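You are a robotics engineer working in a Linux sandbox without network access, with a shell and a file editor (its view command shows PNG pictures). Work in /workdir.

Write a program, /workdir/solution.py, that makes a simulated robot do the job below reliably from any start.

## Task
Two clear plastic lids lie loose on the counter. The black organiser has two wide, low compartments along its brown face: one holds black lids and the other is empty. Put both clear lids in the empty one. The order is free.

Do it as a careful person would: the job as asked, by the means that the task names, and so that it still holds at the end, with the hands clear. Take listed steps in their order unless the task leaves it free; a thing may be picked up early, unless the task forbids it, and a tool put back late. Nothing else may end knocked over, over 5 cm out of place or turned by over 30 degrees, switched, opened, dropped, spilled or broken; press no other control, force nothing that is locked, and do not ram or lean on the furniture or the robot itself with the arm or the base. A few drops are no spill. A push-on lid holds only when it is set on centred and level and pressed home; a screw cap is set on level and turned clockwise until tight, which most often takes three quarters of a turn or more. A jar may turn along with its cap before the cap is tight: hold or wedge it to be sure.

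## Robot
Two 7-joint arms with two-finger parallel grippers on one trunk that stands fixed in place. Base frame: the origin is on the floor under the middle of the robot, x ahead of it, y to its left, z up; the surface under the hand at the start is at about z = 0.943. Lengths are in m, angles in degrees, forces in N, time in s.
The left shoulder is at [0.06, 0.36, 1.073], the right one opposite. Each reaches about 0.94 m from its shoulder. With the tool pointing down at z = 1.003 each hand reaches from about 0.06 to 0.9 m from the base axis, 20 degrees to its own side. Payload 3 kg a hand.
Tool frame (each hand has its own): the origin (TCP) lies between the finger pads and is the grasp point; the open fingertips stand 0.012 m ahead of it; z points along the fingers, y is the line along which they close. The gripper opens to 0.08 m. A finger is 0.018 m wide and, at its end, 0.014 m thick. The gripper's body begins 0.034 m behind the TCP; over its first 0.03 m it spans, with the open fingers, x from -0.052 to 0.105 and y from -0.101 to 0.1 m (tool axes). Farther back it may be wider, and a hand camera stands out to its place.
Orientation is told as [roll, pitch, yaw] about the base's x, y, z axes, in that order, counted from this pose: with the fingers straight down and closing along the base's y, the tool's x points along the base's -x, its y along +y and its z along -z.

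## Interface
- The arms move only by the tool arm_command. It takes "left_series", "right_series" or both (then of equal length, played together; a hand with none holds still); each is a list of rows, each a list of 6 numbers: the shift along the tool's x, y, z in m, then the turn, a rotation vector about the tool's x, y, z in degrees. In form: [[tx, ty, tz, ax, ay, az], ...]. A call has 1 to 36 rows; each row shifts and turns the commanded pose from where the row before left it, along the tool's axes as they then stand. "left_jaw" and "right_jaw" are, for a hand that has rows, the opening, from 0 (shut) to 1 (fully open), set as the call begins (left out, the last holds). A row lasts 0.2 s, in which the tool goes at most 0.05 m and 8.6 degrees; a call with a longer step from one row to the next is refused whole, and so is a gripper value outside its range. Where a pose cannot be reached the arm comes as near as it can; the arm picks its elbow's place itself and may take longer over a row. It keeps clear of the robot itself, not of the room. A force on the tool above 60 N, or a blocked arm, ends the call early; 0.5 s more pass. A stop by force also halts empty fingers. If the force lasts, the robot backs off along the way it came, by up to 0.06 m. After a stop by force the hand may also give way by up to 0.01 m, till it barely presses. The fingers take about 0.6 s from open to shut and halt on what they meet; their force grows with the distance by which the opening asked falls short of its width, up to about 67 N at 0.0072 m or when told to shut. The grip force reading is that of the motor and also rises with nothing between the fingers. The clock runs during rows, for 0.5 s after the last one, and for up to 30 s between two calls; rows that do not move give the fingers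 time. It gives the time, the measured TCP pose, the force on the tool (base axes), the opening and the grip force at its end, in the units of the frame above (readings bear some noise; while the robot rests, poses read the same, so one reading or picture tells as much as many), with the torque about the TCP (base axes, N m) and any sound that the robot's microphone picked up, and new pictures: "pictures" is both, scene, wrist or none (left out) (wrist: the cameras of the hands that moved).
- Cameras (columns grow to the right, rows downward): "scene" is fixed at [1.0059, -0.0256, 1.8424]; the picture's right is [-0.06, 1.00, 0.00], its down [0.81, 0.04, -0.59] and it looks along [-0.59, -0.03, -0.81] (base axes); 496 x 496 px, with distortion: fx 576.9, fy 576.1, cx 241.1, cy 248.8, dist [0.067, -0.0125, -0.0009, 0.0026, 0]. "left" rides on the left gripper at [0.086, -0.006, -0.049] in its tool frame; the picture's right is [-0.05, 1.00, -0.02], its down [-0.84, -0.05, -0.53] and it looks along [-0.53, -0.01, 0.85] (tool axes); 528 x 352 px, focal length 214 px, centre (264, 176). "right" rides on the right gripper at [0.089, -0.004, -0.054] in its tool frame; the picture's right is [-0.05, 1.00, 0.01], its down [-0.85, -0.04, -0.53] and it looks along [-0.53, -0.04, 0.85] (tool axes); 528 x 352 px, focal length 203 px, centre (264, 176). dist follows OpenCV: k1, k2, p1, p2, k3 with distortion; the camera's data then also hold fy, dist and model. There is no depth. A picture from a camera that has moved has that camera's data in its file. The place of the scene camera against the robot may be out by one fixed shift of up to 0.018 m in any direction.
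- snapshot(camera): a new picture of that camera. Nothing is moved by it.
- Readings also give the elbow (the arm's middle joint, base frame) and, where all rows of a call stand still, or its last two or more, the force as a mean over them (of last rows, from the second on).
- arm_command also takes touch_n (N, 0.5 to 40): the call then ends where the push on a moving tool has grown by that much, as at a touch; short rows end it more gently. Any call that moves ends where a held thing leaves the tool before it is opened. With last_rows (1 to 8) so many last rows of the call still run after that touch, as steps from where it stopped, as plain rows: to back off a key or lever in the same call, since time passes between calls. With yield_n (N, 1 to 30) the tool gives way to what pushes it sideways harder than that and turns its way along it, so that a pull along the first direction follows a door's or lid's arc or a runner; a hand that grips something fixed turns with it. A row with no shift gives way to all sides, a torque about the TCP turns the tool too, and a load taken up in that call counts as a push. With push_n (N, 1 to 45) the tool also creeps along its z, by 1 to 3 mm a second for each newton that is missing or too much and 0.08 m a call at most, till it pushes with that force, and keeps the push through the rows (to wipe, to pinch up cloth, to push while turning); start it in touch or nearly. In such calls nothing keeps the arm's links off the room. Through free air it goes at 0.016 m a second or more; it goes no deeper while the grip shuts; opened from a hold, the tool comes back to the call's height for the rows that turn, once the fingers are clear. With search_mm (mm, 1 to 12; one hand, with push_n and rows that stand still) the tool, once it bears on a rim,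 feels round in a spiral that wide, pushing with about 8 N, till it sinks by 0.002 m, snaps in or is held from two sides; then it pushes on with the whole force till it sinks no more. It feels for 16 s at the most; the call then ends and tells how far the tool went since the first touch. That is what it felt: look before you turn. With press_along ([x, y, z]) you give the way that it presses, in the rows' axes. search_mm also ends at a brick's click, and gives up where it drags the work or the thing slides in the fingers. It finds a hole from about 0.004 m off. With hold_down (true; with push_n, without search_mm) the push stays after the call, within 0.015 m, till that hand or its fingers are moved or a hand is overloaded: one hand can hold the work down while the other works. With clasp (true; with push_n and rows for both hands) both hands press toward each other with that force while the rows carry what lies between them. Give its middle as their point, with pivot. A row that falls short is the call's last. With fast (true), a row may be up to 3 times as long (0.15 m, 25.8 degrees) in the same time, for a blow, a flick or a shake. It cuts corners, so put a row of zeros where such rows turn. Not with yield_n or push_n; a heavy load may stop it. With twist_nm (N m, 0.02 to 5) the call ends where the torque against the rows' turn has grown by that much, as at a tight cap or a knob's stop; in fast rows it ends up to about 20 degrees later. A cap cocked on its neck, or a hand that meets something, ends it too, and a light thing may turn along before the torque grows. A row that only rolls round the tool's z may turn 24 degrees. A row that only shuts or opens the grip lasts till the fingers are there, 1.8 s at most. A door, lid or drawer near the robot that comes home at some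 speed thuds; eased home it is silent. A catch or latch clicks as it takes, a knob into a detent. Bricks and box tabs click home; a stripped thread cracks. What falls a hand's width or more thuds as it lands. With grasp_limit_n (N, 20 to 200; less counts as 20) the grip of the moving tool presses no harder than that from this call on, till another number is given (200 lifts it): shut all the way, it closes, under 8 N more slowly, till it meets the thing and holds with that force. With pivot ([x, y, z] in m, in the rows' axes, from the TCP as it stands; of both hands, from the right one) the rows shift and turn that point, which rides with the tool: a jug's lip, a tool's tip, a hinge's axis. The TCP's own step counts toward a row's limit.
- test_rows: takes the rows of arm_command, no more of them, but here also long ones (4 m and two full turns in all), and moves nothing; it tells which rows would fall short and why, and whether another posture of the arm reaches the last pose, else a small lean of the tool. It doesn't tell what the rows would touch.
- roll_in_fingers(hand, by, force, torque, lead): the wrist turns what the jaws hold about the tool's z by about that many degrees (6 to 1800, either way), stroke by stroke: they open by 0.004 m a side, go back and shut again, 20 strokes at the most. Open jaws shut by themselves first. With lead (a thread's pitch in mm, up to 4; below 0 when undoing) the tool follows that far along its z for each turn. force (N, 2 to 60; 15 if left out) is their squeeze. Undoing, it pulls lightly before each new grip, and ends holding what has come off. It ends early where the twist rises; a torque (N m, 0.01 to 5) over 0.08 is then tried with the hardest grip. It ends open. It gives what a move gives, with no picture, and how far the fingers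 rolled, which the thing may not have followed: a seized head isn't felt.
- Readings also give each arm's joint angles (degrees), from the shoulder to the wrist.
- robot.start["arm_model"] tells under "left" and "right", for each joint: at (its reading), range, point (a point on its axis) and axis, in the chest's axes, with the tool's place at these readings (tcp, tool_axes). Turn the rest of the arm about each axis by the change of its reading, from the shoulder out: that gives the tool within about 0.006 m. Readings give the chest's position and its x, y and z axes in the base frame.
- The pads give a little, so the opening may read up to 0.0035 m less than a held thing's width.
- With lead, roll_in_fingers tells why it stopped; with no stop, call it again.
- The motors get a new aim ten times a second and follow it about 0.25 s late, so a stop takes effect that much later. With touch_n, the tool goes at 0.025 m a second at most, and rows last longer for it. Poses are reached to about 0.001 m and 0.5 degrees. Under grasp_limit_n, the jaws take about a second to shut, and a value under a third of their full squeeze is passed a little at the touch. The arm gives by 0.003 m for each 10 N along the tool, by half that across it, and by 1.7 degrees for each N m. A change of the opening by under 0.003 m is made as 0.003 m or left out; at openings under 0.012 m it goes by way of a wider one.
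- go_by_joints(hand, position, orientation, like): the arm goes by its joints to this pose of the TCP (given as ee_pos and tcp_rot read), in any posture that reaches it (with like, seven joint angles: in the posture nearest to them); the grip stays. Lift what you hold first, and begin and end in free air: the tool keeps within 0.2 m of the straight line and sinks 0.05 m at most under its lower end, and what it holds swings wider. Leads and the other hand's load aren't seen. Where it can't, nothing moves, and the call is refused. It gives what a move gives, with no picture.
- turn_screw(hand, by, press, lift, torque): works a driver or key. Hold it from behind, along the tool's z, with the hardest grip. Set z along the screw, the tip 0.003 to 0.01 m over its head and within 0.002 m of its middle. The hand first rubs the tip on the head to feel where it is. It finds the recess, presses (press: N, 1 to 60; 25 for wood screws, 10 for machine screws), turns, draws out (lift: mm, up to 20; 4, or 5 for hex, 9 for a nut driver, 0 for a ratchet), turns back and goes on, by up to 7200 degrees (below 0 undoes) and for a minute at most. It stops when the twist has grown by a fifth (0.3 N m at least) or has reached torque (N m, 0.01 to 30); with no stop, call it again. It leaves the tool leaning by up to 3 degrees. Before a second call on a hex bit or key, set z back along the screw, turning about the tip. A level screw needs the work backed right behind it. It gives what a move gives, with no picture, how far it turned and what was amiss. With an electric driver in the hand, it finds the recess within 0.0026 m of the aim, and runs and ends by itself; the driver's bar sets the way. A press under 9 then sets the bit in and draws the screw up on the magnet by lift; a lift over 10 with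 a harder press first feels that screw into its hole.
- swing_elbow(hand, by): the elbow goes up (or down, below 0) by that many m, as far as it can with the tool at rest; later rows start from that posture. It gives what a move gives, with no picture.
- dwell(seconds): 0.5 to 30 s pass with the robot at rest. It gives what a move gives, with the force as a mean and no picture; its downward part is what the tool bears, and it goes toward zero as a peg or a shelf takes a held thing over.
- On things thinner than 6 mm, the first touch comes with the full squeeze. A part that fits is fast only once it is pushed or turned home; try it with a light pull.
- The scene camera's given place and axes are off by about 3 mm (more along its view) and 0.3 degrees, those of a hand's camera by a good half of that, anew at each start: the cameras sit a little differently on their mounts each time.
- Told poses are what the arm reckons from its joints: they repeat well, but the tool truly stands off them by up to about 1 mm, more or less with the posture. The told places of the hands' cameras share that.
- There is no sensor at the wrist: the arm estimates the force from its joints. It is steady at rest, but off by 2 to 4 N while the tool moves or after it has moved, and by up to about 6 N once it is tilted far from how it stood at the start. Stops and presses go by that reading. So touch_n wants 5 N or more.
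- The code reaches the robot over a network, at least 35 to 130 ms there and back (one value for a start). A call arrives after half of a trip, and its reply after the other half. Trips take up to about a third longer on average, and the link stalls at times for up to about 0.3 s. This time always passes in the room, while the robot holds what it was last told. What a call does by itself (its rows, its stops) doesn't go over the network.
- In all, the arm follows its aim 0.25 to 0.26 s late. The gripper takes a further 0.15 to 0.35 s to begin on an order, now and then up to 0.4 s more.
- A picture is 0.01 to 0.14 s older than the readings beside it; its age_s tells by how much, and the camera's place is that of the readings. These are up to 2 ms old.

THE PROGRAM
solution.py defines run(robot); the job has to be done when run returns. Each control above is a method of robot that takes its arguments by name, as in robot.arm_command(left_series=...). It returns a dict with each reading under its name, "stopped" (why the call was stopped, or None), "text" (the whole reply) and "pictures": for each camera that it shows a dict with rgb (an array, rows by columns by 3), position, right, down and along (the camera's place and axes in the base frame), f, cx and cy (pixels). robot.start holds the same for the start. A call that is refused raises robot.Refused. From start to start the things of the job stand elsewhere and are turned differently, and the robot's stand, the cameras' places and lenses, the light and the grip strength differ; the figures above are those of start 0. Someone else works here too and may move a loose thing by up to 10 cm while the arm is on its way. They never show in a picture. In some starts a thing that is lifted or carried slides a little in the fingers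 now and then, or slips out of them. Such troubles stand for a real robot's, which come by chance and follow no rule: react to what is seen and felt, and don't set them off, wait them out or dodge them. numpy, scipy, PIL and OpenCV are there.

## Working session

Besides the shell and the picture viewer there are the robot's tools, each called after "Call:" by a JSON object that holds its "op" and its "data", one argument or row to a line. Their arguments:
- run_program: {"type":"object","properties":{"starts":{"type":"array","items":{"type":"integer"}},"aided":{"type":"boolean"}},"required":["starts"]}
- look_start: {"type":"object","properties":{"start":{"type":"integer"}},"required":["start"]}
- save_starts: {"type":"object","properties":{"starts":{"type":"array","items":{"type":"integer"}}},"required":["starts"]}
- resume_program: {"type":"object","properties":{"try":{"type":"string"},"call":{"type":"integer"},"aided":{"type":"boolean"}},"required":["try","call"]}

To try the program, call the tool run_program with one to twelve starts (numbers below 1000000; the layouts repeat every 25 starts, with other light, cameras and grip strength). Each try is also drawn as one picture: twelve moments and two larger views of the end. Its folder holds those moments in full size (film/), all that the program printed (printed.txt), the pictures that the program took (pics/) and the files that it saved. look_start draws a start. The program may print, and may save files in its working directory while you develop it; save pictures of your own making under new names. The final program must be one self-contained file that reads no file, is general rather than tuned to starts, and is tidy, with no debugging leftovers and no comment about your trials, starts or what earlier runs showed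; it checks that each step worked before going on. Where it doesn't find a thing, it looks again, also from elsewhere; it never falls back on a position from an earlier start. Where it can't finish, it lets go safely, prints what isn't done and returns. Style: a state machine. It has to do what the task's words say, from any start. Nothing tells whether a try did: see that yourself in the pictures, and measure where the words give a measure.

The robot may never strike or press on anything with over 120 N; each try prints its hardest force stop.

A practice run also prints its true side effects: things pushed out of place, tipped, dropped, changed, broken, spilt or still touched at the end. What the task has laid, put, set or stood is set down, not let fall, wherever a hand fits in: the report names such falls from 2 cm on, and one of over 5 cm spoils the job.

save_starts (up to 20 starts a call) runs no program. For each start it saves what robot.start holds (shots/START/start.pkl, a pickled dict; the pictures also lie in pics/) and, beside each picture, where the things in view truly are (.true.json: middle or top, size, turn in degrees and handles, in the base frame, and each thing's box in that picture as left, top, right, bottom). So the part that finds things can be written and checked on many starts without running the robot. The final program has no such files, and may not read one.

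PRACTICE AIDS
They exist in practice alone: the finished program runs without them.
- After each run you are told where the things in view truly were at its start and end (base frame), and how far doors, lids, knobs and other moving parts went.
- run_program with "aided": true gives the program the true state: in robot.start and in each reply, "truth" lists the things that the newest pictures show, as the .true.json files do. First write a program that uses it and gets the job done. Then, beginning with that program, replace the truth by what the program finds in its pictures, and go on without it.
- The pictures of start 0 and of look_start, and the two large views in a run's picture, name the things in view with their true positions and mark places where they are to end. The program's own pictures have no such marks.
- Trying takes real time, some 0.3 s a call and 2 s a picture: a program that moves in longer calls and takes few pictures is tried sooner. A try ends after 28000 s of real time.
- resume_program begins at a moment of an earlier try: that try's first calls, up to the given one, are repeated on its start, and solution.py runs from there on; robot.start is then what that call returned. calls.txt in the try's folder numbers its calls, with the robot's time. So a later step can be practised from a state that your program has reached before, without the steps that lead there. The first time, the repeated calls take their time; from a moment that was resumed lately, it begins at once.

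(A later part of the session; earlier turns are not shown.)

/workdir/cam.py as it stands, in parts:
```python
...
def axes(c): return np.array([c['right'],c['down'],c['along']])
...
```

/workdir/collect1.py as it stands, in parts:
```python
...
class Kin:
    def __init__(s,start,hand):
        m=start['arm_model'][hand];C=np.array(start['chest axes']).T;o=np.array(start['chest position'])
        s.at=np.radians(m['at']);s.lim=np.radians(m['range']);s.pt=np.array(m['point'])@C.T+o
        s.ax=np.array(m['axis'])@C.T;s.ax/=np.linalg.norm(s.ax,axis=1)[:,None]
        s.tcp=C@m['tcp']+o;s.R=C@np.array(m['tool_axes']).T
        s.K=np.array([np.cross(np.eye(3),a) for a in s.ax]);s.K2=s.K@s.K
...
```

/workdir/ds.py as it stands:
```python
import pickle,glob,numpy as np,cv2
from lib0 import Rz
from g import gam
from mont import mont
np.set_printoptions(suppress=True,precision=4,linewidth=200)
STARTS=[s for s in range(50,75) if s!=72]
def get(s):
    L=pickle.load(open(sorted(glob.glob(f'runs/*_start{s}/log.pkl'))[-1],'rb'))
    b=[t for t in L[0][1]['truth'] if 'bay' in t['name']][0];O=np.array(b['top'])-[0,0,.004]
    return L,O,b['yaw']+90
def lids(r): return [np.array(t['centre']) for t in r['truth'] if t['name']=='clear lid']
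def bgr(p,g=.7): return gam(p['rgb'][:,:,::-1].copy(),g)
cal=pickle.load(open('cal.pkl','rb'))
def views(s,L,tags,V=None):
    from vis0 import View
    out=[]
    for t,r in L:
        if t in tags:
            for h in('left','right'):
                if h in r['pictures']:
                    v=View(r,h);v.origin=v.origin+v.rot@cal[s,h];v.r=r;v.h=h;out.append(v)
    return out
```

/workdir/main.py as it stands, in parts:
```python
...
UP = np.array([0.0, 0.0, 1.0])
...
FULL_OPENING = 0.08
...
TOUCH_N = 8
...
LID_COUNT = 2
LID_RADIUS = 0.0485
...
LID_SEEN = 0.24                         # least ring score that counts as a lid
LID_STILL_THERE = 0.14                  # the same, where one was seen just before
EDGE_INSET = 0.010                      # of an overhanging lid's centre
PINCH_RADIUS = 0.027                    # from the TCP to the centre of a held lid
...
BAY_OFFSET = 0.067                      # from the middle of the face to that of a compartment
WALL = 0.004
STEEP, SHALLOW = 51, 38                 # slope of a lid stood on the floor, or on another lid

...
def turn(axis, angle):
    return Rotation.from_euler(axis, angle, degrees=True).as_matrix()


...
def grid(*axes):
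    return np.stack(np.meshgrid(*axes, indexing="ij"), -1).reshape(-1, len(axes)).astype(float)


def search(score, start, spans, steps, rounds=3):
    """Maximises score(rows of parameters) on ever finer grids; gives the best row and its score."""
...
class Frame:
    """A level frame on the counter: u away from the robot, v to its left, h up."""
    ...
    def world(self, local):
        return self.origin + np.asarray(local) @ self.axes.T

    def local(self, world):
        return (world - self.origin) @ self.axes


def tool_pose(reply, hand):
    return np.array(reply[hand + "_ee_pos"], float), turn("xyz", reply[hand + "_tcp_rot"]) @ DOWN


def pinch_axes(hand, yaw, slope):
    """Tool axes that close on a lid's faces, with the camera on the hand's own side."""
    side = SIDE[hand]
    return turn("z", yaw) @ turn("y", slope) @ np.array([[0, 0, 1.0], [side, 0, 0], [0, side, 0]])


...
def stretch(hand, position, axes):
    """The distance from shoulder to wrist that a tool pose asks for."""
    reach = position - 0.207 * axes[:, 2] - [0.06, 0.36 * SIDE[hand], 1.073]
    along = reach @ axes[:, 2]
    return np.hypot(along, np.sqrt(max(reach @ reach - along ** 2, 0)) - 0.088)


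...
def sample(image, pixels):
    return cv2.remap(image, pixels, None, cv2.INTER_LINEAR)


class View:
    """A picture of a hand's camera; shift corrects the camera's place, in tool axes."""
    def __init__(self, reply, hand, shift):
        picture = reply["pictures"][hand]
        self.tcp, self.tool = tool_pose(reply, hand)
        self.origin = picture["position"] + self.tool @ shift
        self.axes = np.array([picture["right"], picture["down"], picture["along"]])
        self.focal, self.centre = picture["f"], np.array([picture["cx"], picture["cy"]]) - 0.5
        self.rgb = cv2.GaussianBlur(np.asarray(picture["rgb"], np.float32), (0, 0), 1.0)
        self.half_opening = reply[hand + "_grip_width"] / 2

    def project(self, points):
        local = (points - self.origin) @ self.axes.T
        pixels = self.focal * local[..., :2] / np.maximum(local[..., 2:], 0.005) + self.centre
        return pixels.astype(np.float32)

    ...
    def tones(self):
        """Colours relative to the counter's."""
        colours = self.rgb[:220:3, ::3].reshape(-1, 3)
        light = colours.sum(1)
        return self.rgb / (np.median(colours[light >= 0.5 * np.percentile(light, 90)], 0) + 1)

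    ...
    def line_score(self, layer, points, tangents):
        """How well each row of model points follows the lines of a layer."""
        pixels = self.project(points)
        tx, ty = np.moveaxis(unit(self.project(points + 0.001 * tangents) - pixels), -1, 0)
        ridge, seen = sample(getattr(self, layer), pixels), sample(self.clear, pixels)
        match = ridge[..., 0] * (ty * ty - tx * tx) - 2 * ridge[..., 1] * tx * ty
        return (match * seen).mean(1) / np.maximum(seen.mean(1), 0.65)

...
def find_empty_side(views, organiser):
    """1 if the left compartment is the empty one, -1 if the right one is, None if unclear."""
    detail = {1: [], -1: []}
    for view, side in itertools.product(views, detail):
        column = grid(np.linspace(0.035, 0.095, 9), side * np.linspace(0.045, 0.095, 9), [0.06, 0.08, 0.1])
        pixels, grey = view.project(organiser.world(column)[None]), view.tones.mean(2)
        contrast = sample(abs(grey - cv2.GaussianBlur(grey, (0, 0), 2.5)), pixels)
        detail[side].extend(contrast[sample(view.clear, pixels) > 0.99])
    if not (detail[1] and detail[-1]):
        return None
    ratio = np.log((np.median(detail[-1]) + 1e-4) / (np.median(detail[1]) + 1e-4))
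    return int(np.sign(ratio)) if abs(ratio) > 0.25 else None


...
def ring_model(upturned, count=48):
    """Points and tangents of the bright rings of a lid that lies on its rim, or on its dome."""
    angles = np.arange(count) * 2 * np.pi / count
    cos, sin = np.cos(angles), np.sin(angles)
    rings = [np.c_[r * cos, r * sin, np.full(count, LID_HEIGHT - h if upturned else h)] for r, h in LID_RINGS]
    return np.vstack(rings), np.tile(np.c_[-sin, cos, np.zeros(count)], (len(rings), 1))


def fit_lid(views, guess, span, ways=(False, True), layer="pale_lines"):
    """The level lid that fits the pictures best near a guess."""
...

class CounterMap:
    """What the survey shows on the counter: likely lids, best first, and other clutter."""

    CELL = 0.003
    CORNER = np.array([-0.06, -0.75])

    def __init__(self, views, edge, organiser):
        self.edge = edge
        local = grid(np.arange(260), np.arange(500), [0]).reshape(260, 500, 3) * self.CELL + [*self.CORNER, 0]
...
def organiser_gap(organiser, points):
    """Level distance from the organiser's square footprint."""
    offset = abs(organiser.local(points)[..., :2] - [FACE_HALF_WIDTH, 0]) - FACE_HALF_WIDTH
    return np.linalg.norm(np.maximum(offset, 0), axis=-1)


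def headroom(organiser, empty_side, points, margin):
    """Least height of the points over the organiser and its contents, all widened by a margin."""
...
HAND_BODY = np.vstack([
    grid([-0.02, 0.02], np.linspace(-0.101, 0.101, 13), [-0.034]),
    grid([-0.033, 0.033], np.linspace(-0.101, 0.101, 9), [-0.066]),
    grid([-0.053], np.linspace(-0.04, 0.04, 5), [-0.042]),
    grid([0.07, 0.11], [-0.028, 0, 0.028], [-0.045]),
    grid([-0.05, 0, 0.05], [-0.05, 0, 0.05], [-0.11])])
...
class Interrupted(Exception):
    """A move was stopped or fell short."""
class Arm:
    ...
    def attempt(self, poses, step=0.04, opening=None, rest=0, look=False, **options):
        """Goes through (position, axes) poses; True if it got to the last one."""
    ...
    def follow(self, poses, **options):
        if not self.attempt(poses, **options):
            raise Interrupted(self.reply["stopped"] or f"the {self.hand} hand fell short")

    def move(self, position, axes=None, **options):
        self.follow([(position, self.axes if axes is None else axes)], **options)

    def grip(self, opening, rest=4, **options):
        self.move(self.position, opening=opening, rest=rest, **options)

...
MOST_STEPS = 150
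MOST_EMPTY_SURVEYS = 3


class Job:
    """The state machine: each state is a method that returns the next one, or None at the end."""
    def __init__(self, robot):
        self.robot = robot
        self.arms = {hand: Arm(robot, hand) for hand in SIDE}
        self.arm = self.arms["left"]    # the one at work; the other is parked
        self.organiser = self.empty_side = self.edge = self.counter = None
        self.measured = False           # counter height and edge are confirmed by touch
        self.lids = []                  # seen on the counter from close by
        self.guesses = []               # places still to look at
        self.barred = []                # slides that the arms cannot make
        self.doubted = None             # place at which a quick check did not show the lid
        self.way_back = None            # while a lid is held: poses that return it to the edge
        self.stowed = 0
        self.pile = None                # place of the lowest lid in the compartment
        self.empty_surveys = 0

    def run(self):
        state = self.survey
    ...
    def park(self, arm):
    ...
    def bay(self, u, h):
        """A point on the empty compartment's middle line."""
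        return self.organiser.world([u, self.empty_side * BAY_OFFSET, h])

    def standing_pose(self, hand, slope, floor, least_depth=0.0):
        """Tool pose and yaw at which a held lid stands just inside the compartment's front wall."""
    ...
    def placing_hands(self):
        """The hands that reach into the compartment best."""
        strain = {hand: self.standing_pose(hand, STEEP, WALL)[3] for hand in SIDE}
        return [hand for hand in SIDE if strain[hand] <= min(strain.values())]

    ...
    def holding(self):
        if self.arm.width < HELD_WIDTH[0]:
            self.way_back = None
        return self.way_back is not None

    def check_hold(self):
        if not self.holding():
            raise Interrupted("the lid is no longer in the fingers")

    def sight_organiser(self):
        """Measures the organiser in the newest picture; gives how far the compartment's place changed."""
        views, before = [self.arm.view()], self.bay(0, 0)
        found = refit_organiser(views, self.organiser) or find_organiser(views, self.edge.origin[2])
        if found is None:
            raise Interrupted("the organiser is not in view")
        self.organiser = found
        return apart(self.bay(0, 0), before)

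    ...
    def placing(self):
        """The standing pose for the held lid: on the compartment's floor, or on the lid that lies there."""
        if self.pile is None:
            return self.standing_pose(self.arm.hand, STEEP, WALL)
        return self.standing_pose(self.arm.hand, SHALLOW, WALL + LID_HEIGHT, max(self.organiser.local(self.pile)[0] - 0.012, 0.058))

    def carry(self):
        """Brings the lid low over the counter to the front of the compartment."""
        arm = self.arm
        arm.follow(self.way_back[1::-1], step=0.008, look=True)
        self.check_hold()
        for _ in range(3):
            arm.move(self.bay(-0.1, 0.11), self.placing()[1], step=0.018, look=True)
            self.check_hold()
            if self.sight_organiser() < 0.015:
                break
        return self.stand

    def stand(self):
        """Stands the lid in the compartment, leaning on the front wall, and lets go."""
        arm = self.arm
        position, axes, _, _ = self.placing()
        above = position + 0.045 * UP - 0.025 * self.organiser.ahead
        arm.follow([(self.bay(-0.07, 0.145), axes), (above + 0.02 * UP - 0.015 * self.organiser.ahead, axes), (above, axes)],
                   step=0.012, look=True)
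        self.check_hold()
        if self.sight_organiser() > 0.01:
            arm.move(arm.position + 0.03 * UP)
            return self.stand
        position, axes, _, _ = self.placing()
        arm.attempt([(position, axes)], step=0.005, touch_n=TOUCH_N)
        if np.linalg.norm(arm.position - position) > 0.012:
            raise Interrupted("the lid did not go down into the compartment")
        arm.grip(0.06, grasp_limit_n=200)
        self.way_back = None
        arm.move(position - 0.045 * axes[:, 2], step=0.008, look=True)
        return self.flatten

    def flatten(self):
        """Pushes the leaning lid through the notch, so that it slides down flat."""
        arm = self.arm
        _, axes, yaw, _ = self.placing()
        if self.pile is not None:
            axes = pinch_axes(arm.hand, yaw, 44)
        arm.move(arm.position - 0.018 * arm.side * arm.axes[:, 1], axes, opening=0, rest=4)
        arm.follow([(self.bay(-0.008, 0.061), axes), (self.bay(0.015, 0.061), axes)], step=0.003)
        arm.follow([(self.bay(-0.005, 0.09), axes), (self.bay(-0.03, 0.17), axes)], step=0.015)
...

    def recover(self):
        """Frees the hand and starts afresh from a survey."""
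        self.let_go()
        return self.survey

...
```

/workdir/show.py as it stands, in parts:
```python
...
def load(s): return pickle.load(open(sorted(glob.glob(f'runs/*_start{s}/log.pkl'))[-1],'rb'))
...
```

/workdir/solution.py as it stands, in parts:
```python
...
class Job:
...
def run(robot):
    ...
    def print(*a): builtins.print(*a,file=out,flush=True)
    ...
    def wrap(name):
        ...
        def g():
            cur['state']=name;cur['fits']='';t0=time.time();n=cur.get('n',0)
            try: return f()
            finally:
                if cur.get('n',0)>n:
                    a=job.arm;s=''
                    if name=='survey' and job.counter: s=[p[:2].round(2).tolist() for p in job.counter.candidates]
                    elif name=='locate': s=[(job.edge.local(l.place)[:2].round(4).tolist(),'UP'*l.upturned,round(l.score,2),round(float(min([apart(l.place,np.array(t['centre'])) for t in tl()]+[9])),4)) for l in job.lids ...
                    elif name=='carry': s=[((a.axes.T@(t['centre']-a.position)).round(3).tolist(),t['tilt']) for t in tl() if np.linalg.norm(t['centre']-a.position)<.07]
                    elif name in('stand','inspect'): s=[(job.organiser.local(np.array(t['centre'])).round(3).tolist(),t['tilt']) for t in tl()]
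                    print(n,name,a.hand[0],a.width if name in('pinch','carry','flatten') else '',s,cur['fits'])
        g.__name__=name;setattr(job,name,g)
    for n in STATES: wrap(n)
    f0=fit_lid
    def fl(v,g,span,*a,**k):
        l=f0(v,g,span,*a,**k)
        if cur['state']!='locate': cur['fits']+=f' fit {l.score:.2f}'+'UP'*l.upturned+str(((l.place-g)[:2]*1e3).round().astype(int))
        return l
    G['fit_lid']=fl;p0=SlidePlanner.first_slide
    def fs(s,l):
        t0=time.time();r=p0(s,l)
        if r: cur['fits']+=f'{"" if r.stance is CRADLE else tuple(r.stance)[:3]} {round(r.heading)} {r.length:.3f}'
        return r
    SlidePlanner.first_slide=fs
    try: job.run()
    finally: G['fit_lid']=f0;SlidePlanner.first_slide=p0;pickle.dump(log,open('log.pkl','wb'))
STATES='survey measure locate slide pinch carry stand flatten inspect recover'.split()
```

```bash
cd /workdir && for s in 106 109; do echo == $s; tail -12 runs/015_start$s/trace.txt; done; for s in 105 107 108 110; do echo == $s; grep -E "stand|inspect|call|carry" runs/015_start$s/trace.txt; done; python3 - <<'EOF'
from show import *
for s in (106,109):
    for t,r in load(s):
        if t in('stand','flatten'):
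            o=M.Frame(*r['org']);p,a=M.tool_pose(r,'left');print(s,t,r['call'],o.local(p).round(4),round(M.stretch('left',p,a),3),r['left_tcp_rot'],r['left_joint angles'])
EOF
```

```text
== 106
66 slide l    42 0.186 fit 0.50[0 1] fit 0.33[0 1]
72 locate l  [([0.0103, -0.0295], '', 0.66, 0.0017)] 
73 pinch l 0.0035   fit 0.72[-2 -2]
81 carry l 0.0035 [([0.001, -0.007, 0.025], 38)] 
83 stand l  [([0.064, 0.07, 0.013], 0), ([0.02, 0.07, 0.057], 35)] 
   call 89 [('left hand out of reach, approached as far as the arm can', 'row 21 (row 21: joint 5, 6 at its end (1 is at the shoulder); short by 0.004 m and 0.0 degrees)')]
87 flatten l 0.0  
   call 91 [('left hand out of reach, approached as far as the arm can', 'row 1 (row 1: joint 5, 6 at its end (1 is at the shoulder); short by 0.011 m and 0.0 degrees)')]
89 recover l   
92 survey l  []  fit 0.06[ 6 -7]
95 survey l  [] 
98 survey l  []  fit 0.06[10 13]
== 109
61 slide l    27 0.139 fit 0.53[0 0] fit 0.33[0 0]
67 locate l  [([0.0105, -0.0888], '', 0.75, 0.0011)] 
68 pinch l 0.0035   fit 0.76[-1 -1]
76 carry l 0.0035 [([-0.001, -0.008, 0.026], 38)] 
78 stand l  [([0.061, 0.064, 0.013], 0), ([0.021, 0.067, 0.057], 33)] 
   call 85 [('left hand out of reach, approached as far as the arm can', 'row 9 (row 9: joint 5, 6 at its end (1 is at the shoulder); short by 0.015 m and 1.0 degrees)')]
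82 flatten l 0.0  
   call 87 [('left hand out of reach, approached as far as the arm can', 'row 9 (row 9: joint 1, 6 at its end (1 is at the shoulder); short by 0.035 m and 0.0 degrees)')]
85 recover l   
88 survey l  []  fit 0.04UP[3 5] fit 0.09UP[ 12 -11]
91 survey l  []  fit 0.06[-1 -4]
94 survey l  []  fit 0.09[-2  8] fit 0.07[-13  12]
== 105
38 carry r 0.0034 [([0.0, 0.007, 0.026], 51)] 
40 stand r  [([-0.085, -0.101, 0.01], 0), ([0.036, 0.067, 0.042], 41)] 
47 inspect r  [([-0.085, -0.101, 0.01], 0), ([0.061, 0.066, 0.014], 0)]  fit 0.79[-15   0]
74 carry l 0.0042 [([-0.0, -0.005, 0.026], 38)] 
76 stand l  [([0.028, 0.067, 0.056], 30), ([0.065, 0.068, 0.014], 0)] 
83 inspect l  [([0.058, 0.066, 0.022], 10), ([0.068, 0.067, 0.014], 0)]  fit 0.60[-9  0]
== 107
40 carry r 0.0038 [([-0.0, 0.009, 0.026], 52)] 
42 stand r  [([-0.116, -0.048, 0.009], 0), ([0.035, 0.068, 0.042], 41)] 
49 inspect r  [([-0.116, -0.048, 0.009], 0), ([0.065, 0.073, 0.013], 0)]  fit 0.80[-11   4]
76 carry l 0.0046 [([-0.001, -0.007, 0.026], 38)] 
78 stand l  [([0.027, 0.067, 0.054], 29), ([0.065, 0.075, 0.013], 0)] 
85 inspect l  [([0.057, 0.067, 0.022], 12), ([0.069, 0.075, 0.013], 0)]  fit 0.60[-9  6]
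== 108
38 carry l 0.0044 [([0.001, -0.007, 0.026], 51)] 
40 stand l  [([0.024, 0.068, 0.048], 51), ([-0.101, 0.016, 0.009], 0)] 
47 inspect l  [([0.053, 0.067, 0.013], 0), ([-0.101, 0.016, 0.009], 0)]  fit 0.81[-24   1]
79 carry l 0.0046 [([0.0, -0.012, 0.025], 46)] 
81 stand l  [([0.061, 0.066, 0.013], 0), ([0.021, 0.067, 0.058], 34)] 
88 inspect l  [([0.062, 0.066, 0.013], 0), ([0.062, 0.066, 0.019], 0)]  fit 0.76[-16  -1]
== 110
38 carry l 0.0044 [([-0.0, -0.011, 0.025], 57)] 
40 stand l  [([0.022, 0.068, 0.048], 54), ([-0.132, 0.323, 0.009], 0)] 
47 inspect l  [([0.051, 0.067, 0.03], 22), ([-0.132, 0.323, 0.009], 0)]  fit 0.33[-13 -18]
74 carry r 0.0033 [([0.0, 0.008, 0.026], 39)] 
76 stand r  [([0.054, 0.065, 0.013], 0), ([0.026, 0.067, 0.055], 30)] 
83 inspect r  [([0.054, 0.065, 0.013], 0), ([0.062, 0.063, 0.02], 9)]  fit 0.63[-21  -7]
106 stand 45 [-0.0083  0.0667  0.1187] 0.579 [38.8, 0.1, -102.8] [22.9, 25.8, -6.3, 99.8, -2.5, 15.9, -82.6]
106 stand 46 [0.0173 0.0671 0.0744] 0.596 [39.2, 0.2, -104.9] [19.2, 33.0, -2.8, 95.2, -1.1, 12.6, -86.6]
106 stand 47 [0.017  0.0675 0.0739] 0.595 [39.2, 0.2, -104.9] [19.2, 33.0, -2.8, 95.4, -1.1, 12.5, -86.6]
106 stand 48 [-0.0116  0.0675  0.1094] 0.571 [39.2, 0.2, -104.9] [19.4, 25.4, -2.9, 102.1, -1.8, 13.4, -86.1]
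106 flatten 49 [-0.0258  0.0673  0.0982] 0.557 [38.6, 0.0, -105.4] [18.7, 24.0, -2.0, 105.7, -1.4, 11.8, -87.0]
106 flatten 50 [0.0147 0.0668 0.0602] 0.593 [39.0, 0.1, -104.9] [19.9, 33.8, -3.5, 96.1, 0.4, 11.2, -87.6]
106 flatten 51 [-0.0294  0.0675  0.1695] 0.566 [39.0, 0.1, -104.8] [20.2, 18.2, -3.5, 103.4, -1.4, 19.5, -86.5]
106 stand 84 [-0.0153  0.0665  0.1296] 0.546 [52.0, 0.2, -105.1] [41.8, 43.3, -48.3, 72.3, -117.2, -31.2, 49.8]
106 stand 85 [0.0099 0.067  0.0843] 0.568 [52.1, 0.2, -105.1] [37.9, 50.0, -45.5, 66.8, -113.4, -29.6, 48.6]
106 stand 86 [0.0101 0.0669 0.0844] 0.568 [52.1, 0.2, -105.1] [37.9, 50.0, -45.5, 66.8, -113.4, -29.6, 48.7]
106 stand 87 [-0.026   0.067   0.1122] 0.533 [52.1, 0.2, -105.1] [41.0, 38.9, -43.5, 80.5, -115.1, -25.8, 42.4]
106 flatten 88 [-0.0366  0.0671  0.0977] 0.531 [46.0, 0.0, -105.1] [39.5, 42.3, -42.1, 72.9, -128.7, -32.5, 57.8]
106 flatten 89 [0.003  0.0675 0.062 ] 0.569 [45.9, 0.0, -105.1] [23.5, 51.8, -15.4, 50.7, -162.8, -33.0, 83.2]
109 stand 41 [-0.0095  0.0672  0.1205] 0.555 [39.2, 0.1, -106.3] [26.8, 23.1, -10.7, 105.8, 12.6, 12.6, -99.3]
109 stand 42 [0.0173 0.0667 0.0747] 0.575 [39.1, 0.1, -107.8] [22.4, 30.7, -5.9, 100.5, 14.6, 10.1, -103.0]
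109 stand 43 [0.0172 0.0668 0.0748] 0.575 [39.1, 0.1, -107.9] [22.4, 30.7, -5.9, 100.5, 14.6, 10.1, -103.0]
109 stand 44 [-0.0116  0.0667  0.1095] 0.55 [39.1, 0.1, -107.9] [23.4, 23.2, -6.9, 107.0, 13.3, 11.1, -102.1]
109 flatten 45 [-0.0248  0.0666  0.0982] 0.536 [38.8, 0.3, -108.4] [22.4, 22.0, -5.6, 110.4, 13.9, 9.1, -103.6]
109 flatten 46 [0.0154 0.0673 0.0617] 0.573 [39.2, 0.1, -107.9] [22.6, 31.6, -5.9, 101.1, 16.8, 8.6, -105.0]
109 flatten 47 [-0.0308  0.0673  0.1701] 0.543 [39.1, 0.1, -107.9] [26.0, 15.5, -10.2, 109.0, 10.7, 16.9, -99.9]
109 stand 79 [-0.0147  0.0661  0.1291] 0.527 [52.1, 0.1, -107.8] [24.0, 33.3, -18.3, 77.3, -141.9, -22.0, 56.2]
109 stand 80 [0.0101 0.067  0.0838] 0.548 [52.1, 0.1, -108.3] [20.1, 39.8, -14.2, 73.2, -138.9, -19.5, 52.0]
109 stand 81 [0.0101 0.0669 0.0847] 0.548 [52.1, 0.1, -108.3] [20.3, 39.8, -14.4, 73.1, -138.8, -19.6, 52.1]
109 stand 82 [-0.0255  0.0669  0.1122] 0.514 [52.1, 0.1, -108.3] [19.2, 30.5, -12.1, 84.0, -139.6, -17.5, 49.9]
109 flatten 83 [-0.0363  0.0673  0.0978] 0.511 [45.9, -0.1, -107.8] [27.3, 34.2, -22.9, 79.8, -141.4, -25.9, 56.8]
109 flatten 84 [0.0158 0.0669 0.0604] 0.561 [45.9, -0.1, -107.9] [26.8, 49.8, -27.1, 60.2, -137.3, -31.3, 60.6]
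109 flatten 85 [-0.0266  0.0676  0.1557] 0.526 [46.7, 0.1, -107.9] [20.7, 34.4, -10.9, 67.6, -163.6, -32.5, 76.2]
```

```bash
cd /workdir && python3 - <<'EOF'
from show import *
st=pickle.load(open(glob.glob('shots/*/start.pkl')[0],'rb'));print(st['arm_model']['left']['range'],st['arm_model']['right']['range'])
for s in (77,101,103,105,106,107,108,109,110):
    prev=None;L=load(s)
    for i,(t,r) in enumerate(L):
        if t=='carry' and L[i-1][0]=='pinch':
            h=min(M.SIDE,key=lambda h:r[h+'_grip_width'])
            o=M.Frame(*r['org'])
            print(s,h[0],'bay',o.world([0,.067,0])[:2].round(2),round(o.yaw),'pinch',np.round(L[i-1][1][h+'_ee_pos'][:2],2))
            print('    ',' '.join(str(np.round(L[k][1][h+'_joint angles']).astype(int).tolist()).replace(' ','') for k in (i-1,i,i+1,i+3)))
EOF
```

```text
[[-164.0, 164.0], [-99.0, 99.0], [-164.0, 164.0], [6.0, 174.0], [-164.0, 164.0], [-33.0, 179.0], [-209.0, 119.0]] [[-164.0, 164.0], [-99.0, 99.0], [-164.0, 164.0], [6.0, 174.0], [-164.0, 164.0], [-33.0, 179.0], [-209.0, 119.0]]
77 r bay [0.69 0.03] -4 pinch [0.33 0.09]
     [74,18,8,135,-96,89,62] [58,0,0,130,-62,44,16] [45,12,-6,115,-49,33,-8] [41,29,-9,97,-41,30,-19]
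77 r bay [0.69 0.03] -5 pinch [0.33 0.09]
     [73,18,8,135,-96,89,62] [57,0,1,130,-63,44,16] [47,12,-6,116,-73,34,13] [45,26,-12,101,-70,28,8]
101 l bay [ 0.83 -0.01] 2 pinch [ 0.29 -0.15]
     [85,21,2,128,-96,88,60] [67,6,-2,123,-61,46,14] [39,28,-10,93,-33,30,-32] [30,51,-5,61,-24,36,-44]
103 l bay [0.8  0.18] 9 pinch [ 0.32 -0.09]
     [76,16,7,137,-98,88,63] [60,-1,-1,131,-63,43,15] [38,11,-22,119,-40,19,-30] [27,31,-16,97,-24,19,-45]
105 r bay [ 0.62 -0.02] -2 pinch [0.32 0.12]
     [84,22,0,128,-91,89,60] [67,3,-5,126,-59,49,17] [54,-3,-15,133,-56,31,-4] [52,15,-22,118,-46,21,-17]
105 l bay [ 0.62 -0.02] -2 pinch [ 0.31 -0.06]
     [81,11,2,145,-101,85,67] [68,-6,-10,137,-67,39,14] [58,0,-16,131,-82,31,17] [58,17,-25,114,-77,20,12]
106 l bay [0.8  0.14] -15 pinch [ 0.32 -0.09]
     [83,18,0,134,-93,88,63] [67,0,-8,130,-62,46,17] [22,12,-5,123,0,6,-87] [19,33,-3,95,-1,13,-87]
106 l bay [0.8  0.14] -15 pinch [ 0.32 -0.03]
     [83,11,0,145,-94,88,67] [70,-9,-14,140,-67,44,18] [24,18,-16,106,-116,-10,26] [38,50,-46,67,-113,-30,49]
107 r bay [0.6  0.08] 10 pinch [0.29 0.09]
     [85,14,2,141,-99,86,66] [70,-3,-8,135,-66,41,16] [60,3,-15,127,-53,25,-12] [57,22,-20,110,-39,18,-25]
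107 l bay [0.6  0.08] 10 pinch [ 0.3  -0.09]
     [85,20,1,133,-89,91,62] [69,-1,-6,132,-61,49,20] [56,-9,-15,141,-80,40,23] [49,7,-20,127,-84,29,22]
108 l bay [0.75 0.2 ] 0 pinch [ 0.28 -0.09]
     [86,20,2,134,-87,93,63] [71,-3,-6,134,-61,50,22] [43,3,-32,133,-44,9,-36] [34,24,-23,113,-8,7,-67]
108 l bay [0.75 0.2 ] 0 pinch [ 0.27 -0.03]
     [86,13,3,144,-86,93,67] [73,-12,-11,144,-64,49,23] [47,5,-38,126,-105,5,24] [46,29,-45,109,-70,-9,-1]
109 l bay [0.79 0.15] -18 pinch [ 0.28 -0.03]
     [84,12,4,147,-91,90,68] [75,-11,-15,144,-68,45,21] [23,10,-6,126,15,5,-105] [22,31,-6,100,15,10,-103]
109 l bay [0.79 0.15] -18 pinch [ 0.28 -0.09]
     [86,18,2,136,-91,90,64] [70,-3,-7,134,-64,46,20] [0,17,11,105,-148,-8,51] [20,40,-14,73,-139,-20,52]
110 l bay [0.67 0.05] 17 pinch [ 0.26 -0.09]
     [87,19,4,133,-84,95,62] [72,-4,-4,134,-59,52,23] [55,5,-17,123,-51,40,2] [51,20,-25,111,-42,30,-8]
110 r bay [0.66 0.05] 18 pinch [0.24 0.09]
     [89,14,5,142,-93,90,66] [74,-6,-7,138,-64,44,19] [58,8,-26,123,-93,9,14] [53,27,-26,104,-71,2,-2]
```

```bash
cd /workdir && cat > t9.py <<'EOF'
from show import *
import time
np.set_printoptions(suppress=True,precision=3,linewidth=200)
def lean(v,o):
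    pts,tg=M.ring_model(False,24)
    def score(P):
        A=(o.axes@M.turn('y',P[:,3:])).transpose(0,2,1)
        return v.line_score('bright_lines',o.world(P[:,:3])[:,None]+(pts-[M.LID_RADIUS,0,0])@A,tg@A)
    return M.search(score,[.07,.067,.016,36],[.03,.012,.012,18],[.002,.003,.002,2])
for s in (77,100,101,105,106,107,108,110):
    L=load(s)
    for i,(t,r) in enumerate(L):
        if r.get('pictures') and (t=='inspect' or t=='stand' and L[i+1][0]!='stand'):
            h=list(r['pictures'])[0];v=M.View(r,h,r['shift'][h]);o=M.Frame(*r['org']);t0=time.time();p,q=lean(v,o)
            tr=[x['tilt'] for x in r['truth'] if x['name']=='clear lid' and o.local(np.array(x['centre']))[0]>0]
            print(s,t,tr,p,round(q,2),'flat',round(M.fit_lid([v],o.world([.076,.067,.004]),.03,layer='bright_lines').score,2))
print(time.time()-t0)
keep=pickle.load(open('maps.pkl','rb'))
class R: start=L[0][1]
j=M.Job(R);j.empty_side=1
for s,(cm,o) in keep.items():
    j.organiser=o
    for h in j.placing_hands():
        p,a,yaw,st=j.standing_pose(h,51,.004)
        if st: print(s%25,h,round(yaw-o.yaw),round(st),[round(M.headroom(o,1,j.bay(u,z)+M.HAND_BODY@a.T,.002),3) for u,z in((.015,.061),(.026,.058))],round(M.stretch(h,j.bay(.026,.058),a),3))
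print({h:[round(M.headroom(o,1,j.bay(u,z)+M.HAND_BODY@M.pinch_axes(h,o.yaw,k).T,.002),3) for u,z in((.015,.061),(.026,.058)) for k in(51,44)] for h in M.SIDE})
EOF
python3 t9.py | sed 's/np.float64//g'
```

```text
77 stand [0] [ 0.082  0.067  0.006 44.   ] 0.19 flat 0.78
77 inspect [0] [ 0.097  0.079  0.005 23.5  ] 0.19 flat 0.81
77 stand [8, 0] [ 0.089  0.062  0.004 36.5  ] 0.23 flat 0.39
77 inspect [8, 0] [ 0.1    0.056  0.001 46.5  ] 0.25 flat 0.54
100 stand [0] [ 0.071  0.062  0.012 43.   ] 0.2 flat 0.79
100 inspect [0] [ 0.056  0.064  0.005 55.   ] 0.21 flat 0.79
101 stand [53] [ 0.045  0.062  0.002 53.   ] 0.41 flat 0.15
101 inspect [0] [ 0.061  0.057  0.008 20.   ] 0.23 flat 0.77
105 stand [41] [ 0.065  0.067  0.005 41.   ] 0.52 flat 0.17
105 inspect [0] [ 0.052  0.056  0.016 56.   ] 0.27 flat 0.79
105 stand [30, 0] [ 0.08   0.06   0.006 38.   ] 0.32 flat 0.44
105 inspect [10, 0] [ 0.081  0.079  0.011 48.5  ] 0.27 flat 0.6
106 stand [42] [ 0.052  0.06   0.003 49.   ] 0.24 flat 0.13
106 inspect [0] [ 0.055  0.078  0.014 55.   ] 0.25 flat 0.8
106 stand [0, 35] [ 0.074  0.055  0.003 35.5  ] 0.27 flat 0.48
107 stand [41] [ 0.066  0.069  0.004 40.5  ] 0.4 flat 0.12
107 inspect [0] [ 0.061  0.058  0.007 53.   ] 0.23 flat 0.8
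107 stand [29, 0] [ 0.082  0.079  0.009 34.5  ] 0.39 flat 0.45
107 inspect [12, 0] [ 0.068  0.079  0.01  49.   ] 0.25 flat 0.6
108 stand [51] [ 0.046  0.068  0.004 51.5  ] 0.57 flat 0.13
108 inspect [0] [ 0.09   0.08   0.008 19.   ] 0.25 flat 0.81
108 stand [0, 34] [ 0.061  0.08   0.006 41.5  ] 0.37 flat 0.52
108 inspect [0, 0] [ 0.074  0.072  0.002 44.   ] 0.24 flat 0.76
110 stand [54] [ 0.042  0.067  0.003 54.   ] 0.58 flat 0.14
110 inspect [22] [ 0.092  0.067  0.005 21.   ] 0.76 flat 0.33
110 stand [0, 30] [ 0.062  0.067  0.021 30.5  ] 0.43 flat 0.49
110 inspect [0, 9] [ 0.084  0.056  0.002 52.   ] 0.25 flat 0.63
1.302497148513794
18 right 9 10 [(0.008), (0.005)] 0.717
{'left': [(0.037), (0.038), (0.025), (0.024)], 'right': [(0.037), (0.038), (0.025), (0.024)]}
```

```bash
cd /workdir && cat > t10.py <<'EOF'
from show import *
np.set_printoptions(suppress=True,precision=3,linewidth=200)
for s in map(int,sys.argv[1:]):
    L=load(s);out=[]
    for i,(t,r) in enumerate(L):
        if r.get('pictures') and (t=='inspect'):
            h=list(r['pictures'])[0];v=M.View(r,h,r['shift'][h]);o=M.Frame(*r['org'])
            tr=[x['tilt'] for x in r['truth'] if x['name']=='clear lid' and M.organiser_gap(o,np.array(x['centre']))==0]
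            l=M.fit_lid([v],o.world([.076,.067,.004]),.03,layer='bright_lines')
            st=np.linspace(-.025,.025,15);P=l.place+M.grid(st,st,[.012])
            g=v.rgb.mean(2)
            a=M.sample(g,v.project(P[None]));b=M.sample(g,v.project(o.world(M.grid([.15],.067+st,[.04,.06,.08]))[None]))
            c=np.median(g/ (v.tones.mean(2)+1e-6))
            out.append((h[0],len(tr),round(float(np.percentile(a,25)-np.median(b))),round(float((np.percentile(a,25)-np.median(b))/c),2)))
    print(s,out)
EOF
python3 t10.py 77 100 101 103 104 105 106 107 108 109 110
```

```text
77 [('r', 1, 27, 0.35), ('r', 2, 57, 0.65)]
100 [('r', 1, 25, 0.29)]
101 [('l', 1, 41, 0.48)]
103 [('l', 1, 37, 0.41)]
104 [('l', 1, 37, 0.48)]
105 [('r', 1, 25, 0.33), ('l', 2, 46, 0.55)]
106 [('l', 1, 31, 0.34)]
107 [('r', 1, 26, 0.31), ('l', 2, 49, 0.58)]
108 [('l', 1, 43, 0.4), ('l', 2, 64, 0.61)]
109 [('l', 1, 33, 0.39)]
110 [('l', 1, 31, 0.42), ('r', 2, 41, 0.62)]
```

```bash
cd /workdir && cat > ed.py <<'EOF'
s=open('main.py').read()
def rep(a,b,n=1):
    global s
    assert s.count(a)==n,(s.count(a),a)
    s=s.replace(a,b)
def between(a,b,new):
    global s
    i=s.index(a);j=s.index(b,i)
    s=s[:i]+new+s[j:]
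def save():
    open('main.py','w').write(s);open('solution.py','w').write(s+open('dev.txt').read());compile(s,'m','exec')
EOF
python3 - <<'EOF'
from ed import *
rep('''class CounterMap:''','''def leaning_score(view, organiser, side):
    """How well a lid that leans on the compartment's front wall fits the picture."""
    points, tangents = ring_model(False, 24)

    def score(poses):
        axes = (organiser.axes @ turn("y", poses[:, 3:])).transpose(0, 2, 1)
        rings = organiser.world(poses[:, None, :3]) + (points - [LID_RADIUS, 0, 0]) @ axes
        return view.line_score("bright_lines", rings, tangents @ axes)

    return search(score, [0.07, side * BAY_OFFSET, 0.016, 39], [0.03, 0.012, 0.012, 18], [0.002, 0.003, 0.002, 2])[1]


def haze(view, place, backdrop):
    """How much the clear plastic at a place lightens the black behind it; each lid adds to it."""
    patch, grey = grid(*[np.linspace(-0.025, 0.025, 15)] * 2, [0.012])[None], view.tones.mean(2)
    return np.percentile(sample(grey, view.project(place + patch)), 25) - np.median(sample(grey, view.project(backdrop + patch)))


class CounterMap:''')
between('    def carry(self):','    def recover(self):','''    def carry(self):
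        """Brings the lid low over the counter to the compartment, the wrist bent well down."""
        arm = self.arm
        arm.follow(self.way_back[1::-1], step=0.008)
        self.check_hold()
        for _ in range(3):
            axes = pinch_axes(arm.hand, self.placing()[2], CARRYING)
            arm.follow([(arm.position + 0.012 * UP, pinch_axes(arm.hand, self.edge.yaw, CARRYING)),
                        (self.bay(-0.1, 0.115), axes)], step=0.018, look=True)
            self.check_hold()
            change = self.sight_organiser()
            if change is None:
                break
            if change < 0.015:
                return self.stand
        raise Interrupted("the organiser is not where it was seen")

    def stand(self):
        """Stands the lid in the compartment, leaning on the front wall, and lets go."""
        arm, self.nudges = self.arm, 0
        position, axes, _, _ = self.placing()
        above = position + 0.045 * UP - 0.025 * self.organiser.ahead
        arm.follow([(self.bay(-0.07, 0.15), arm.axes), (above + 0.02 * UP - 0.015 * self.organiser.ahead, axes), (above, axes)],
                   step=0.012, look=True)
        if not self.holding():
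            return self.inspect
        if (self.sight_organiser() or 0) > 0.01:
            arm.move(arm.position + 0.03 * UP)
            return self.stand
        position, axes, _, _ = self.placing()
        arm.attempt([(position, axes)], step=0.005, touch_n=TOUCH_N)
        if not self.holding():
            return self.inspect
        if np.linalg.norm(arm.position - position) > 0.012:
            raise Interrupted("the lid did not go down into the compartment")
        arm.grip(0.06, grasp_limit_n=200)
        self.way_back = None
        arm.attempt([(position - 0.045 * axes[:, 2], axes)], step=0.008)
        return self.flatten

    def flatten(self):
        """Pushes the leaning lid through the notch, so that it slides down flat."""
        arm = self.arm
        self.nudges += 1
        position, axes, yaw, _ = self.placing()
        behind = position - axes @ [0, 0.018 * arm.side, 0.045]
        axes = pinch_axes(arm.hand, yaw, STEEP if self.pile is None else 44)
        arm.attempt([(behind, axes)], step=0.02, opening=0, rest=4)
        arm.attempt([(self.bay(-0.008, 0.061), axes), (self.bay(0.02 + 0.005 * self.nudges, 0.061), axes)],
                    step=0.003, touch_n=2 * TOUCH_N)
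        arm.attempt([(self.bay(-0.005, 0.09), axes)], step=0.015)
        return self.inspect

    def inspect(self):
        """Looks whether one more lid lies in the compartment, and has it pushed again if it still leans."""
        arm = self.arm
        arm.attempt([(self.bay(-0.03, 0.17), pinch_axes(arm.hand, self.placing()[2], STEEP))], step=0.015)
        arm.attempt([(arm.position, arm.axes)], opening=FULL_OPENING, rest=4, look=True, grasp_limit_n=200)
        view = arm.view()
        lid = fit_lid([view], self.bay(0.076, WALL), 0.03, layer="bright_lines")
        settled = lid.score > LID_DISTINCT > leaning_score(view, self.organiser, self.empty_side)
        if not settled and self.nudges < MOST_NUDGES:
            return self.flatten
        thickness = haze(view, lid.place, self.bay(0.125, 0.07))
        if lid.score > LID_SEEN and thickness > 1.2 * self.pile_haze:
            self.pile, self.pile_haze, self.stowed = lid.place, thickness, self.stowed + 1
        self.park(arm)
        return None if self.stowed == LID_COUNT else self.locate

''')
rep('''        """Measures the organiser in the newest picture; gives how far the compartment's place changed."""''','''        """Measures the organiser in the newest picture; gives how far its place changed, or None."""''')
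rep('''            raise Interrupted("the organiser is not in view")''','''            return None''')
rep('''        self.empty_surveys = 0

    def run''','''        self.pile_haze = 0.1
        self.empty_surveys = self.nudges = 0

    def run''')
rep('''MOST_EMPTY_SURVEYS = 3
''','''MOST_EMPTY_SURVEYS = 3
MOST_NUDGES = 3
''')
rep('''EDGE_INSET =''','''LID_DISTINCT = 0.42                     # the same, against the black of the compartment
EDGE_INSET =''')
rep('''STEEP, SHALLOW = 51, 38 ''','''CARRYING = 62                           # slope of a lid on its way
STEEP, SHALLOW = 51, 38 ''')
d=open('dev.txt').read()
d=d.replace("    G['fit_lid']=fl;","""    keep={n:G[n] for n in('haze','leaning_score')}
    def note(n):
        def g(*a):
            x=keep[n](*a);cur['fits']+=f' {n[:4]} {x:.2f}';return x
        G[n]=g
    for n in keep: note(n)
    G['fit_lid']=fl;""").replace("finally: G['fit_lid']=f0;","finally: G.update(keep);G['fit_lid']=f0;").replace("elif name in('stand','inspect')","elif name=='inspect'")
open('dev.txt','w').write(d)
save()
EOF
cat > tr.sh <<'EOF'
#!/bin/bash
for s in "$@"; do f=$(ls -d runs/*_start$s | tail -1); echo "== $s: $(grep -c slide $f/trace.txt) slides, $(grep -c survey $f/trace.txt) surveys"; grep -E "inspect|call|carry|recover" $f/trace.txt | sed 's/, /,/g' | cut -c1-210; done
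EOF
chmod +x tr.sh
```

```text
(no output)
```

Call:
{"op": "run_program", "data": {
  "starts": [106,109,111,112,116,118,120,124],
  "aided": true
}}

```text
start 106: the program ran to its end; ended at 223 s after 90 calls; force stops 0; side effects: none; picture: runs/016_start106/film.png
truly, at the start (base frame, m): clear lid middle [0.553, -0.22, 0.95], turned 52.0 degrees; organiser front left bay top [0.873, 0.114, 0.944], turned -105.0 degrees; clear lid middle [0.562, 0.147, 0.95], turned 83.0 degrees
truly, at the end (base frame, m): clear lid middle [0.86, 0.117, 0.954], turned 26.0 degrees; organiser front left bay top [0.873, 0.114, 0.944], turned -105.0 degrees; clear lid middle [0.86, 0.117, 0.959], turned 65.0 degrees; clear plastic cup middle [0.503, -0.547, 0.993], turned 17.0 degrees; clear plastic cup middle [0.669, -0.424, 0.993], turned -105.0 degrees
truly, parts that move: top counter chest drawer slides from 0 (shut) to 475 (open) mm: 0 at the start, 0 to 0 on the way, 0 at the end; second counter chest drawer slides from 0 (shut) to 475 (open) mm: 0 at the start, 0 to 0 on the way, 0 at the end
Done: both clear lids lie in the compartment that was empty.

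start 109: the program ran to its end; ended at 224 s after 86 calls; force stops 0; side effects: none; picture: runs/016_start109/film.png
truly, at the start (base frame, m): clear lid middle [0.621, 0.143, 0.941], turned 1.0 degrees; organiser front left bay top [0.855, 0.127, 0.936], turned -108.0 degrees; clear lid middle [0.623, 0.261, 0.941], turned -162.0 degrees
truly, at the end (base frame, m): clear lid middle [0.837, 0.133, 0.945], turned -26.0 degrees; organiser front left bay top [0.855, 0.127, 0.936], turned -108.0 degrees; clear lid middle [0.843, 0.13, 0.953], turned -171.0 degrees; clear plastic cup middle [0.478, -0.54, 0.984], turned -57.0 degrees; clear plastic cup middle [0.578, -0.486, 0.984], turned -64.0 degrees; lid middle [0.645, -0.723, 1.142], turned -89.0 degrees; clear plastic cup middle [0.655, -0.573, 0.984], turned -40.0 degrees
truly, parts that move: second counter chest drawer slides from 0 (shut) to 475 (open) mm: 0 at the start, 0 to 0 on the way, 0 at the end; top counter chest drawer slides from 0 (shut) to 475 (open) mm: 0 at the start, 0 to 0 on the way, 0 at the end
Done: both clear lids lie in the compartment that was empty.

start 111: the program ran to its end; ended at 239 s after 95 calls; force stops 0; side effects: none; picture: runs/016_start111/film.png
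truly, at the start (base frame, m): clear lid middle [0.568, 0.02, 0.944], turned -82.0 degrees; organiser front left bay top [0.908, 0.043, 0.939], turned -115.0 degrees; clear lid middle [0.767, 0.191, 0.944], turned -58.0 degrees
truly, at the end (base frame, m): clear lid middle [0.894, 0.05, 0.948], turned -99.0 degrees; organiser front left bay top [0.908, 0.043, 0.939], turned -115.0 degrees; clear lid middle [0.894, 0.05, 0.954], turned -78.0 degrees; clear plastic cup middle [0.522, -0.582, 0.988], turned -152.0 degrees; clear plastic cup middle [0.449, -0.696, 0.988], turned -33.0 degrees
truly, parts that move: top counter chest drawer slides from 0 (shut) to 475 (open) mm: 0 at the start, 0 to 0 on the way, 0 at the end; second counter chest drawer slides from 0 (shut) to 475 (open) mm: 0 at the start, 0 to 0 on the way, 0 at the end
Done: both clear lids lie in the compartment that was empty.

start 112: the program ran to its end; ended at 242 s after 99 calls; force stops 0; side effects: none; picture: runs/016_start112/film.png
truly, at the start (base frame, m): clear lid middle [0.63, -0.21, 0.955], turned 34.0 degrees; organiser front left bay top [0.848, -0.061, 0.95], turned -82.0 degrees; clear lid middle [0.702, -0.053, 0.955], turned 170.0 degrees
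truly, at the end (base frame, m): clear lid middle [0.832, -0.063, 0.959], turned 44.0 degrees; organiser front left bay top [0.848, -0.061, 0.95], turned -82.0 degrees; clear lid middle [0.84, -0.063, 0.967], turned -168.0 degrees; clear plastic cup middle [0.569, -0.676, 0.998], turned 10.0 degrees; clear plastic cup middle [0.653, -0.574, 0.998], turned -139.0 degrees; paper cup middle [0.685, 0.483, 0.992], turned -44.0 degrees
truly, parts that move: top counter chest drawer slides from 0 (shut) to 475 (open) mm: 0 at the start, 0 to 0 on the way, 0 at the end; second counter chest drawer slides from 0 (shut) to 475 (open) mm: 0 at the start, 0 to 0 on the way, 0 at the end
Done: both clear lids lie in the compartment that was empty.

start 116: the program ran to its end; ended at 251 s after 98 calls; force stops 0; side effects: none; picture: runs/016_start116/film.png
truly, at the start (base frame, m): clear lid middle [0.611, -0.369, 0.946], turned 57.0 degrees; organiser front left bay top [0.839, -0.117, 0.94], turned -105.0 degrees; clear lid middle [0.632, 0.113, 0.946], turned 119.0 degrees; clear plastic cup middle [0.605, -0.534, 0.989], turned -49.0 degrees; black lid middle [0.79, -0.253, 1.029], turned -128.0 degrees; black lid middle [0.79, -0.252, 1.021], turned 86.0 degrees; black lid middle [0.79, -0.252, 1.013], turned -15.0 degrees; black lid middle [0.79, -0.252, 1.005], turned 131.0 degrees
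truly, at the end (base frame, m): clear lid middle [0.829, -0.112, 0.958], turned 39.0 degrees; organiser front left bay top [0.839, -0.117, 0.94], turned -105.0 degrees; clear lid middle [0.821, -0.108, 0.95], turned 109.0 degrees; clear plastic cup middle [0.605, -0.534, 0.989], turned -49.0 degrees; clear plastic cup middle [0.477, -0.696, 0.989], turned -56.0 degrees; paper cup middle [0.622, 0.624, 0.982], turned -20.0 degrees; paper cup middle [0.697, 0.486, 0.982], turned -141.0 degrees
truly, parts that move: top counter chest drawer slides from 0 (shut) to 475 (open) mm: 0 at the start, 0 to 0 on the way, 0 at the end; second counter chest drawer slides from 0 (shut) to 475 (open) mm: 0 at the start, 0 to 0 on the way, 0 at the end
Done: both clear lids lie in the compartment that was empty.

start 118: the program ran to its end; ended at 250 s after 99 calls; force stops 0; side effects: none; picture: runs/016_start118/film.png
truly, at the start (base frame, m): clear lid middle [0.629, -0.226, 0.954], turned -59.0 degrees; organiser front left bay top [0.94, -0.055, 0.948], turned -110.0 degrees; clear lid middle [0.778, -0.036, 0.954], turned 53.0 degrees
truly, at the end (base frame, m): clear lid middle [0.922, -0.048, 0.958], turned -76.0 degrees; organiser front left bay top [0.94, -0.055, 0.948], turned -110.0 degrees; clear lid middle [0.928, -0.051, 0.965], turned 36.0 degrees; clear plastic cup middle [0.6, -0.589, 0.997], turned -75.0 degrees; clear plastic cup middle [0.472, -0.719, 0.997], turned 2.0 degrees
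truly, parts that move: top counter chest drawer slides from 0 (shut) to 475 (open) mm: 0 at the start, 0 to 0 on the way, 0 at the end; second counter chest drawer slides from 0 (shut) to 475 (open) mm: 0 at the start, 0 to 0 on the way, 0 at the end
Done: both clear lids lie in the compartment that was empty.

start 120: the program ran to its end; ended at 212 s after 89 calls; force stops 0; side effects: none; picture: runs/016_start120/film.png
truly, at the start (base frame, m): clear lid middle [0.509, 0.029, 0.943], turned -144.0 degrees; organiser front left bay top [0.644, 0.085, 0.938], turned -79.0 degrees; clear lid middle [0.343, 0.186, 0.943], turned -75.0 degrees; paper cup middle [0.775, 0.073, 1.105], turned -176.0 degrees; paper cup middle [0.775, 0.073, 1.095], turned -154.0 degrees; paper cup middle [0.775, 0.073, 1.086], turned -131.0 degrees
truly, at the end (base frame, m): clear lid middle [0.627, 0.085, 0.953], turned -135.0 degrees; organiser front left bay top [0.644, 0.085, 0.938], turned -79.0 degrees; clear lid middle [0.626, 0.085, 0.947], turned -67.0 degrees; clear plastic cup middle [0.55, -0.577, 0.986], turned -27.0 degrees; clear plastic cup middle [0.639, -0.438, 0.986], turned -91.0 degrees; paper cup middle [0.604, 0.606, 0.98], turned -96.0 degrees
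truly, parts that move: top counter chest drawer slides from 0 (shut) to 475 (open) mm: 0 at the start, 0 to 0 on the way, 0 at the end; second counter chest drawer slides from 0 (shut) to 475 (open) mm: 0 at the start, 0 to 0 on the way, 0 at the end
Done: both clear lids lie in the compartment that was empty.

start 124: the program ran to its end; ended at 239 s after 93 calls; force stops 0; side effects: none; picture: runs/016_start124/film.png
truly, at the start (base frame, m): clear lid middle [0.763, 0.194, 0.951], turned 124.0 degrees; organiser front left bay top [0.935, 0.151, 0.945], turned -99.0 degrees; clear lid middle [0.663, 0.339, 0.951], turned 86.0 degrees
truly, at the end (base frame, m): clear lid middle [0.927, 0.156, 0.963], turned 121.0 degrees; organiser front left bay top [0.935, 0.151, 0.945], turned -99.0 degrees; clear lid middle [0.918, 0.158, 0.955], turned 74.0 degrees; clear plastic cup middle [0.549, -0.489, 0.994], turned -25.0 degrees; clear plastic cup middle [0.663, -0.448, 0.994], turned -35.0 degrees
truly, parts that move: top counter chest drawer slides from 0 (shut) to 475 (open) mm: 0 at the start, 0 to 0 on the way, 0 at the end; second counter chest drawer slides from 0 (shut) to 475 (open) mm: 0 at the start, 0 to 0 on the way, 0 at the end
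Done: both clear lids lie in the compartment that was empty.
```

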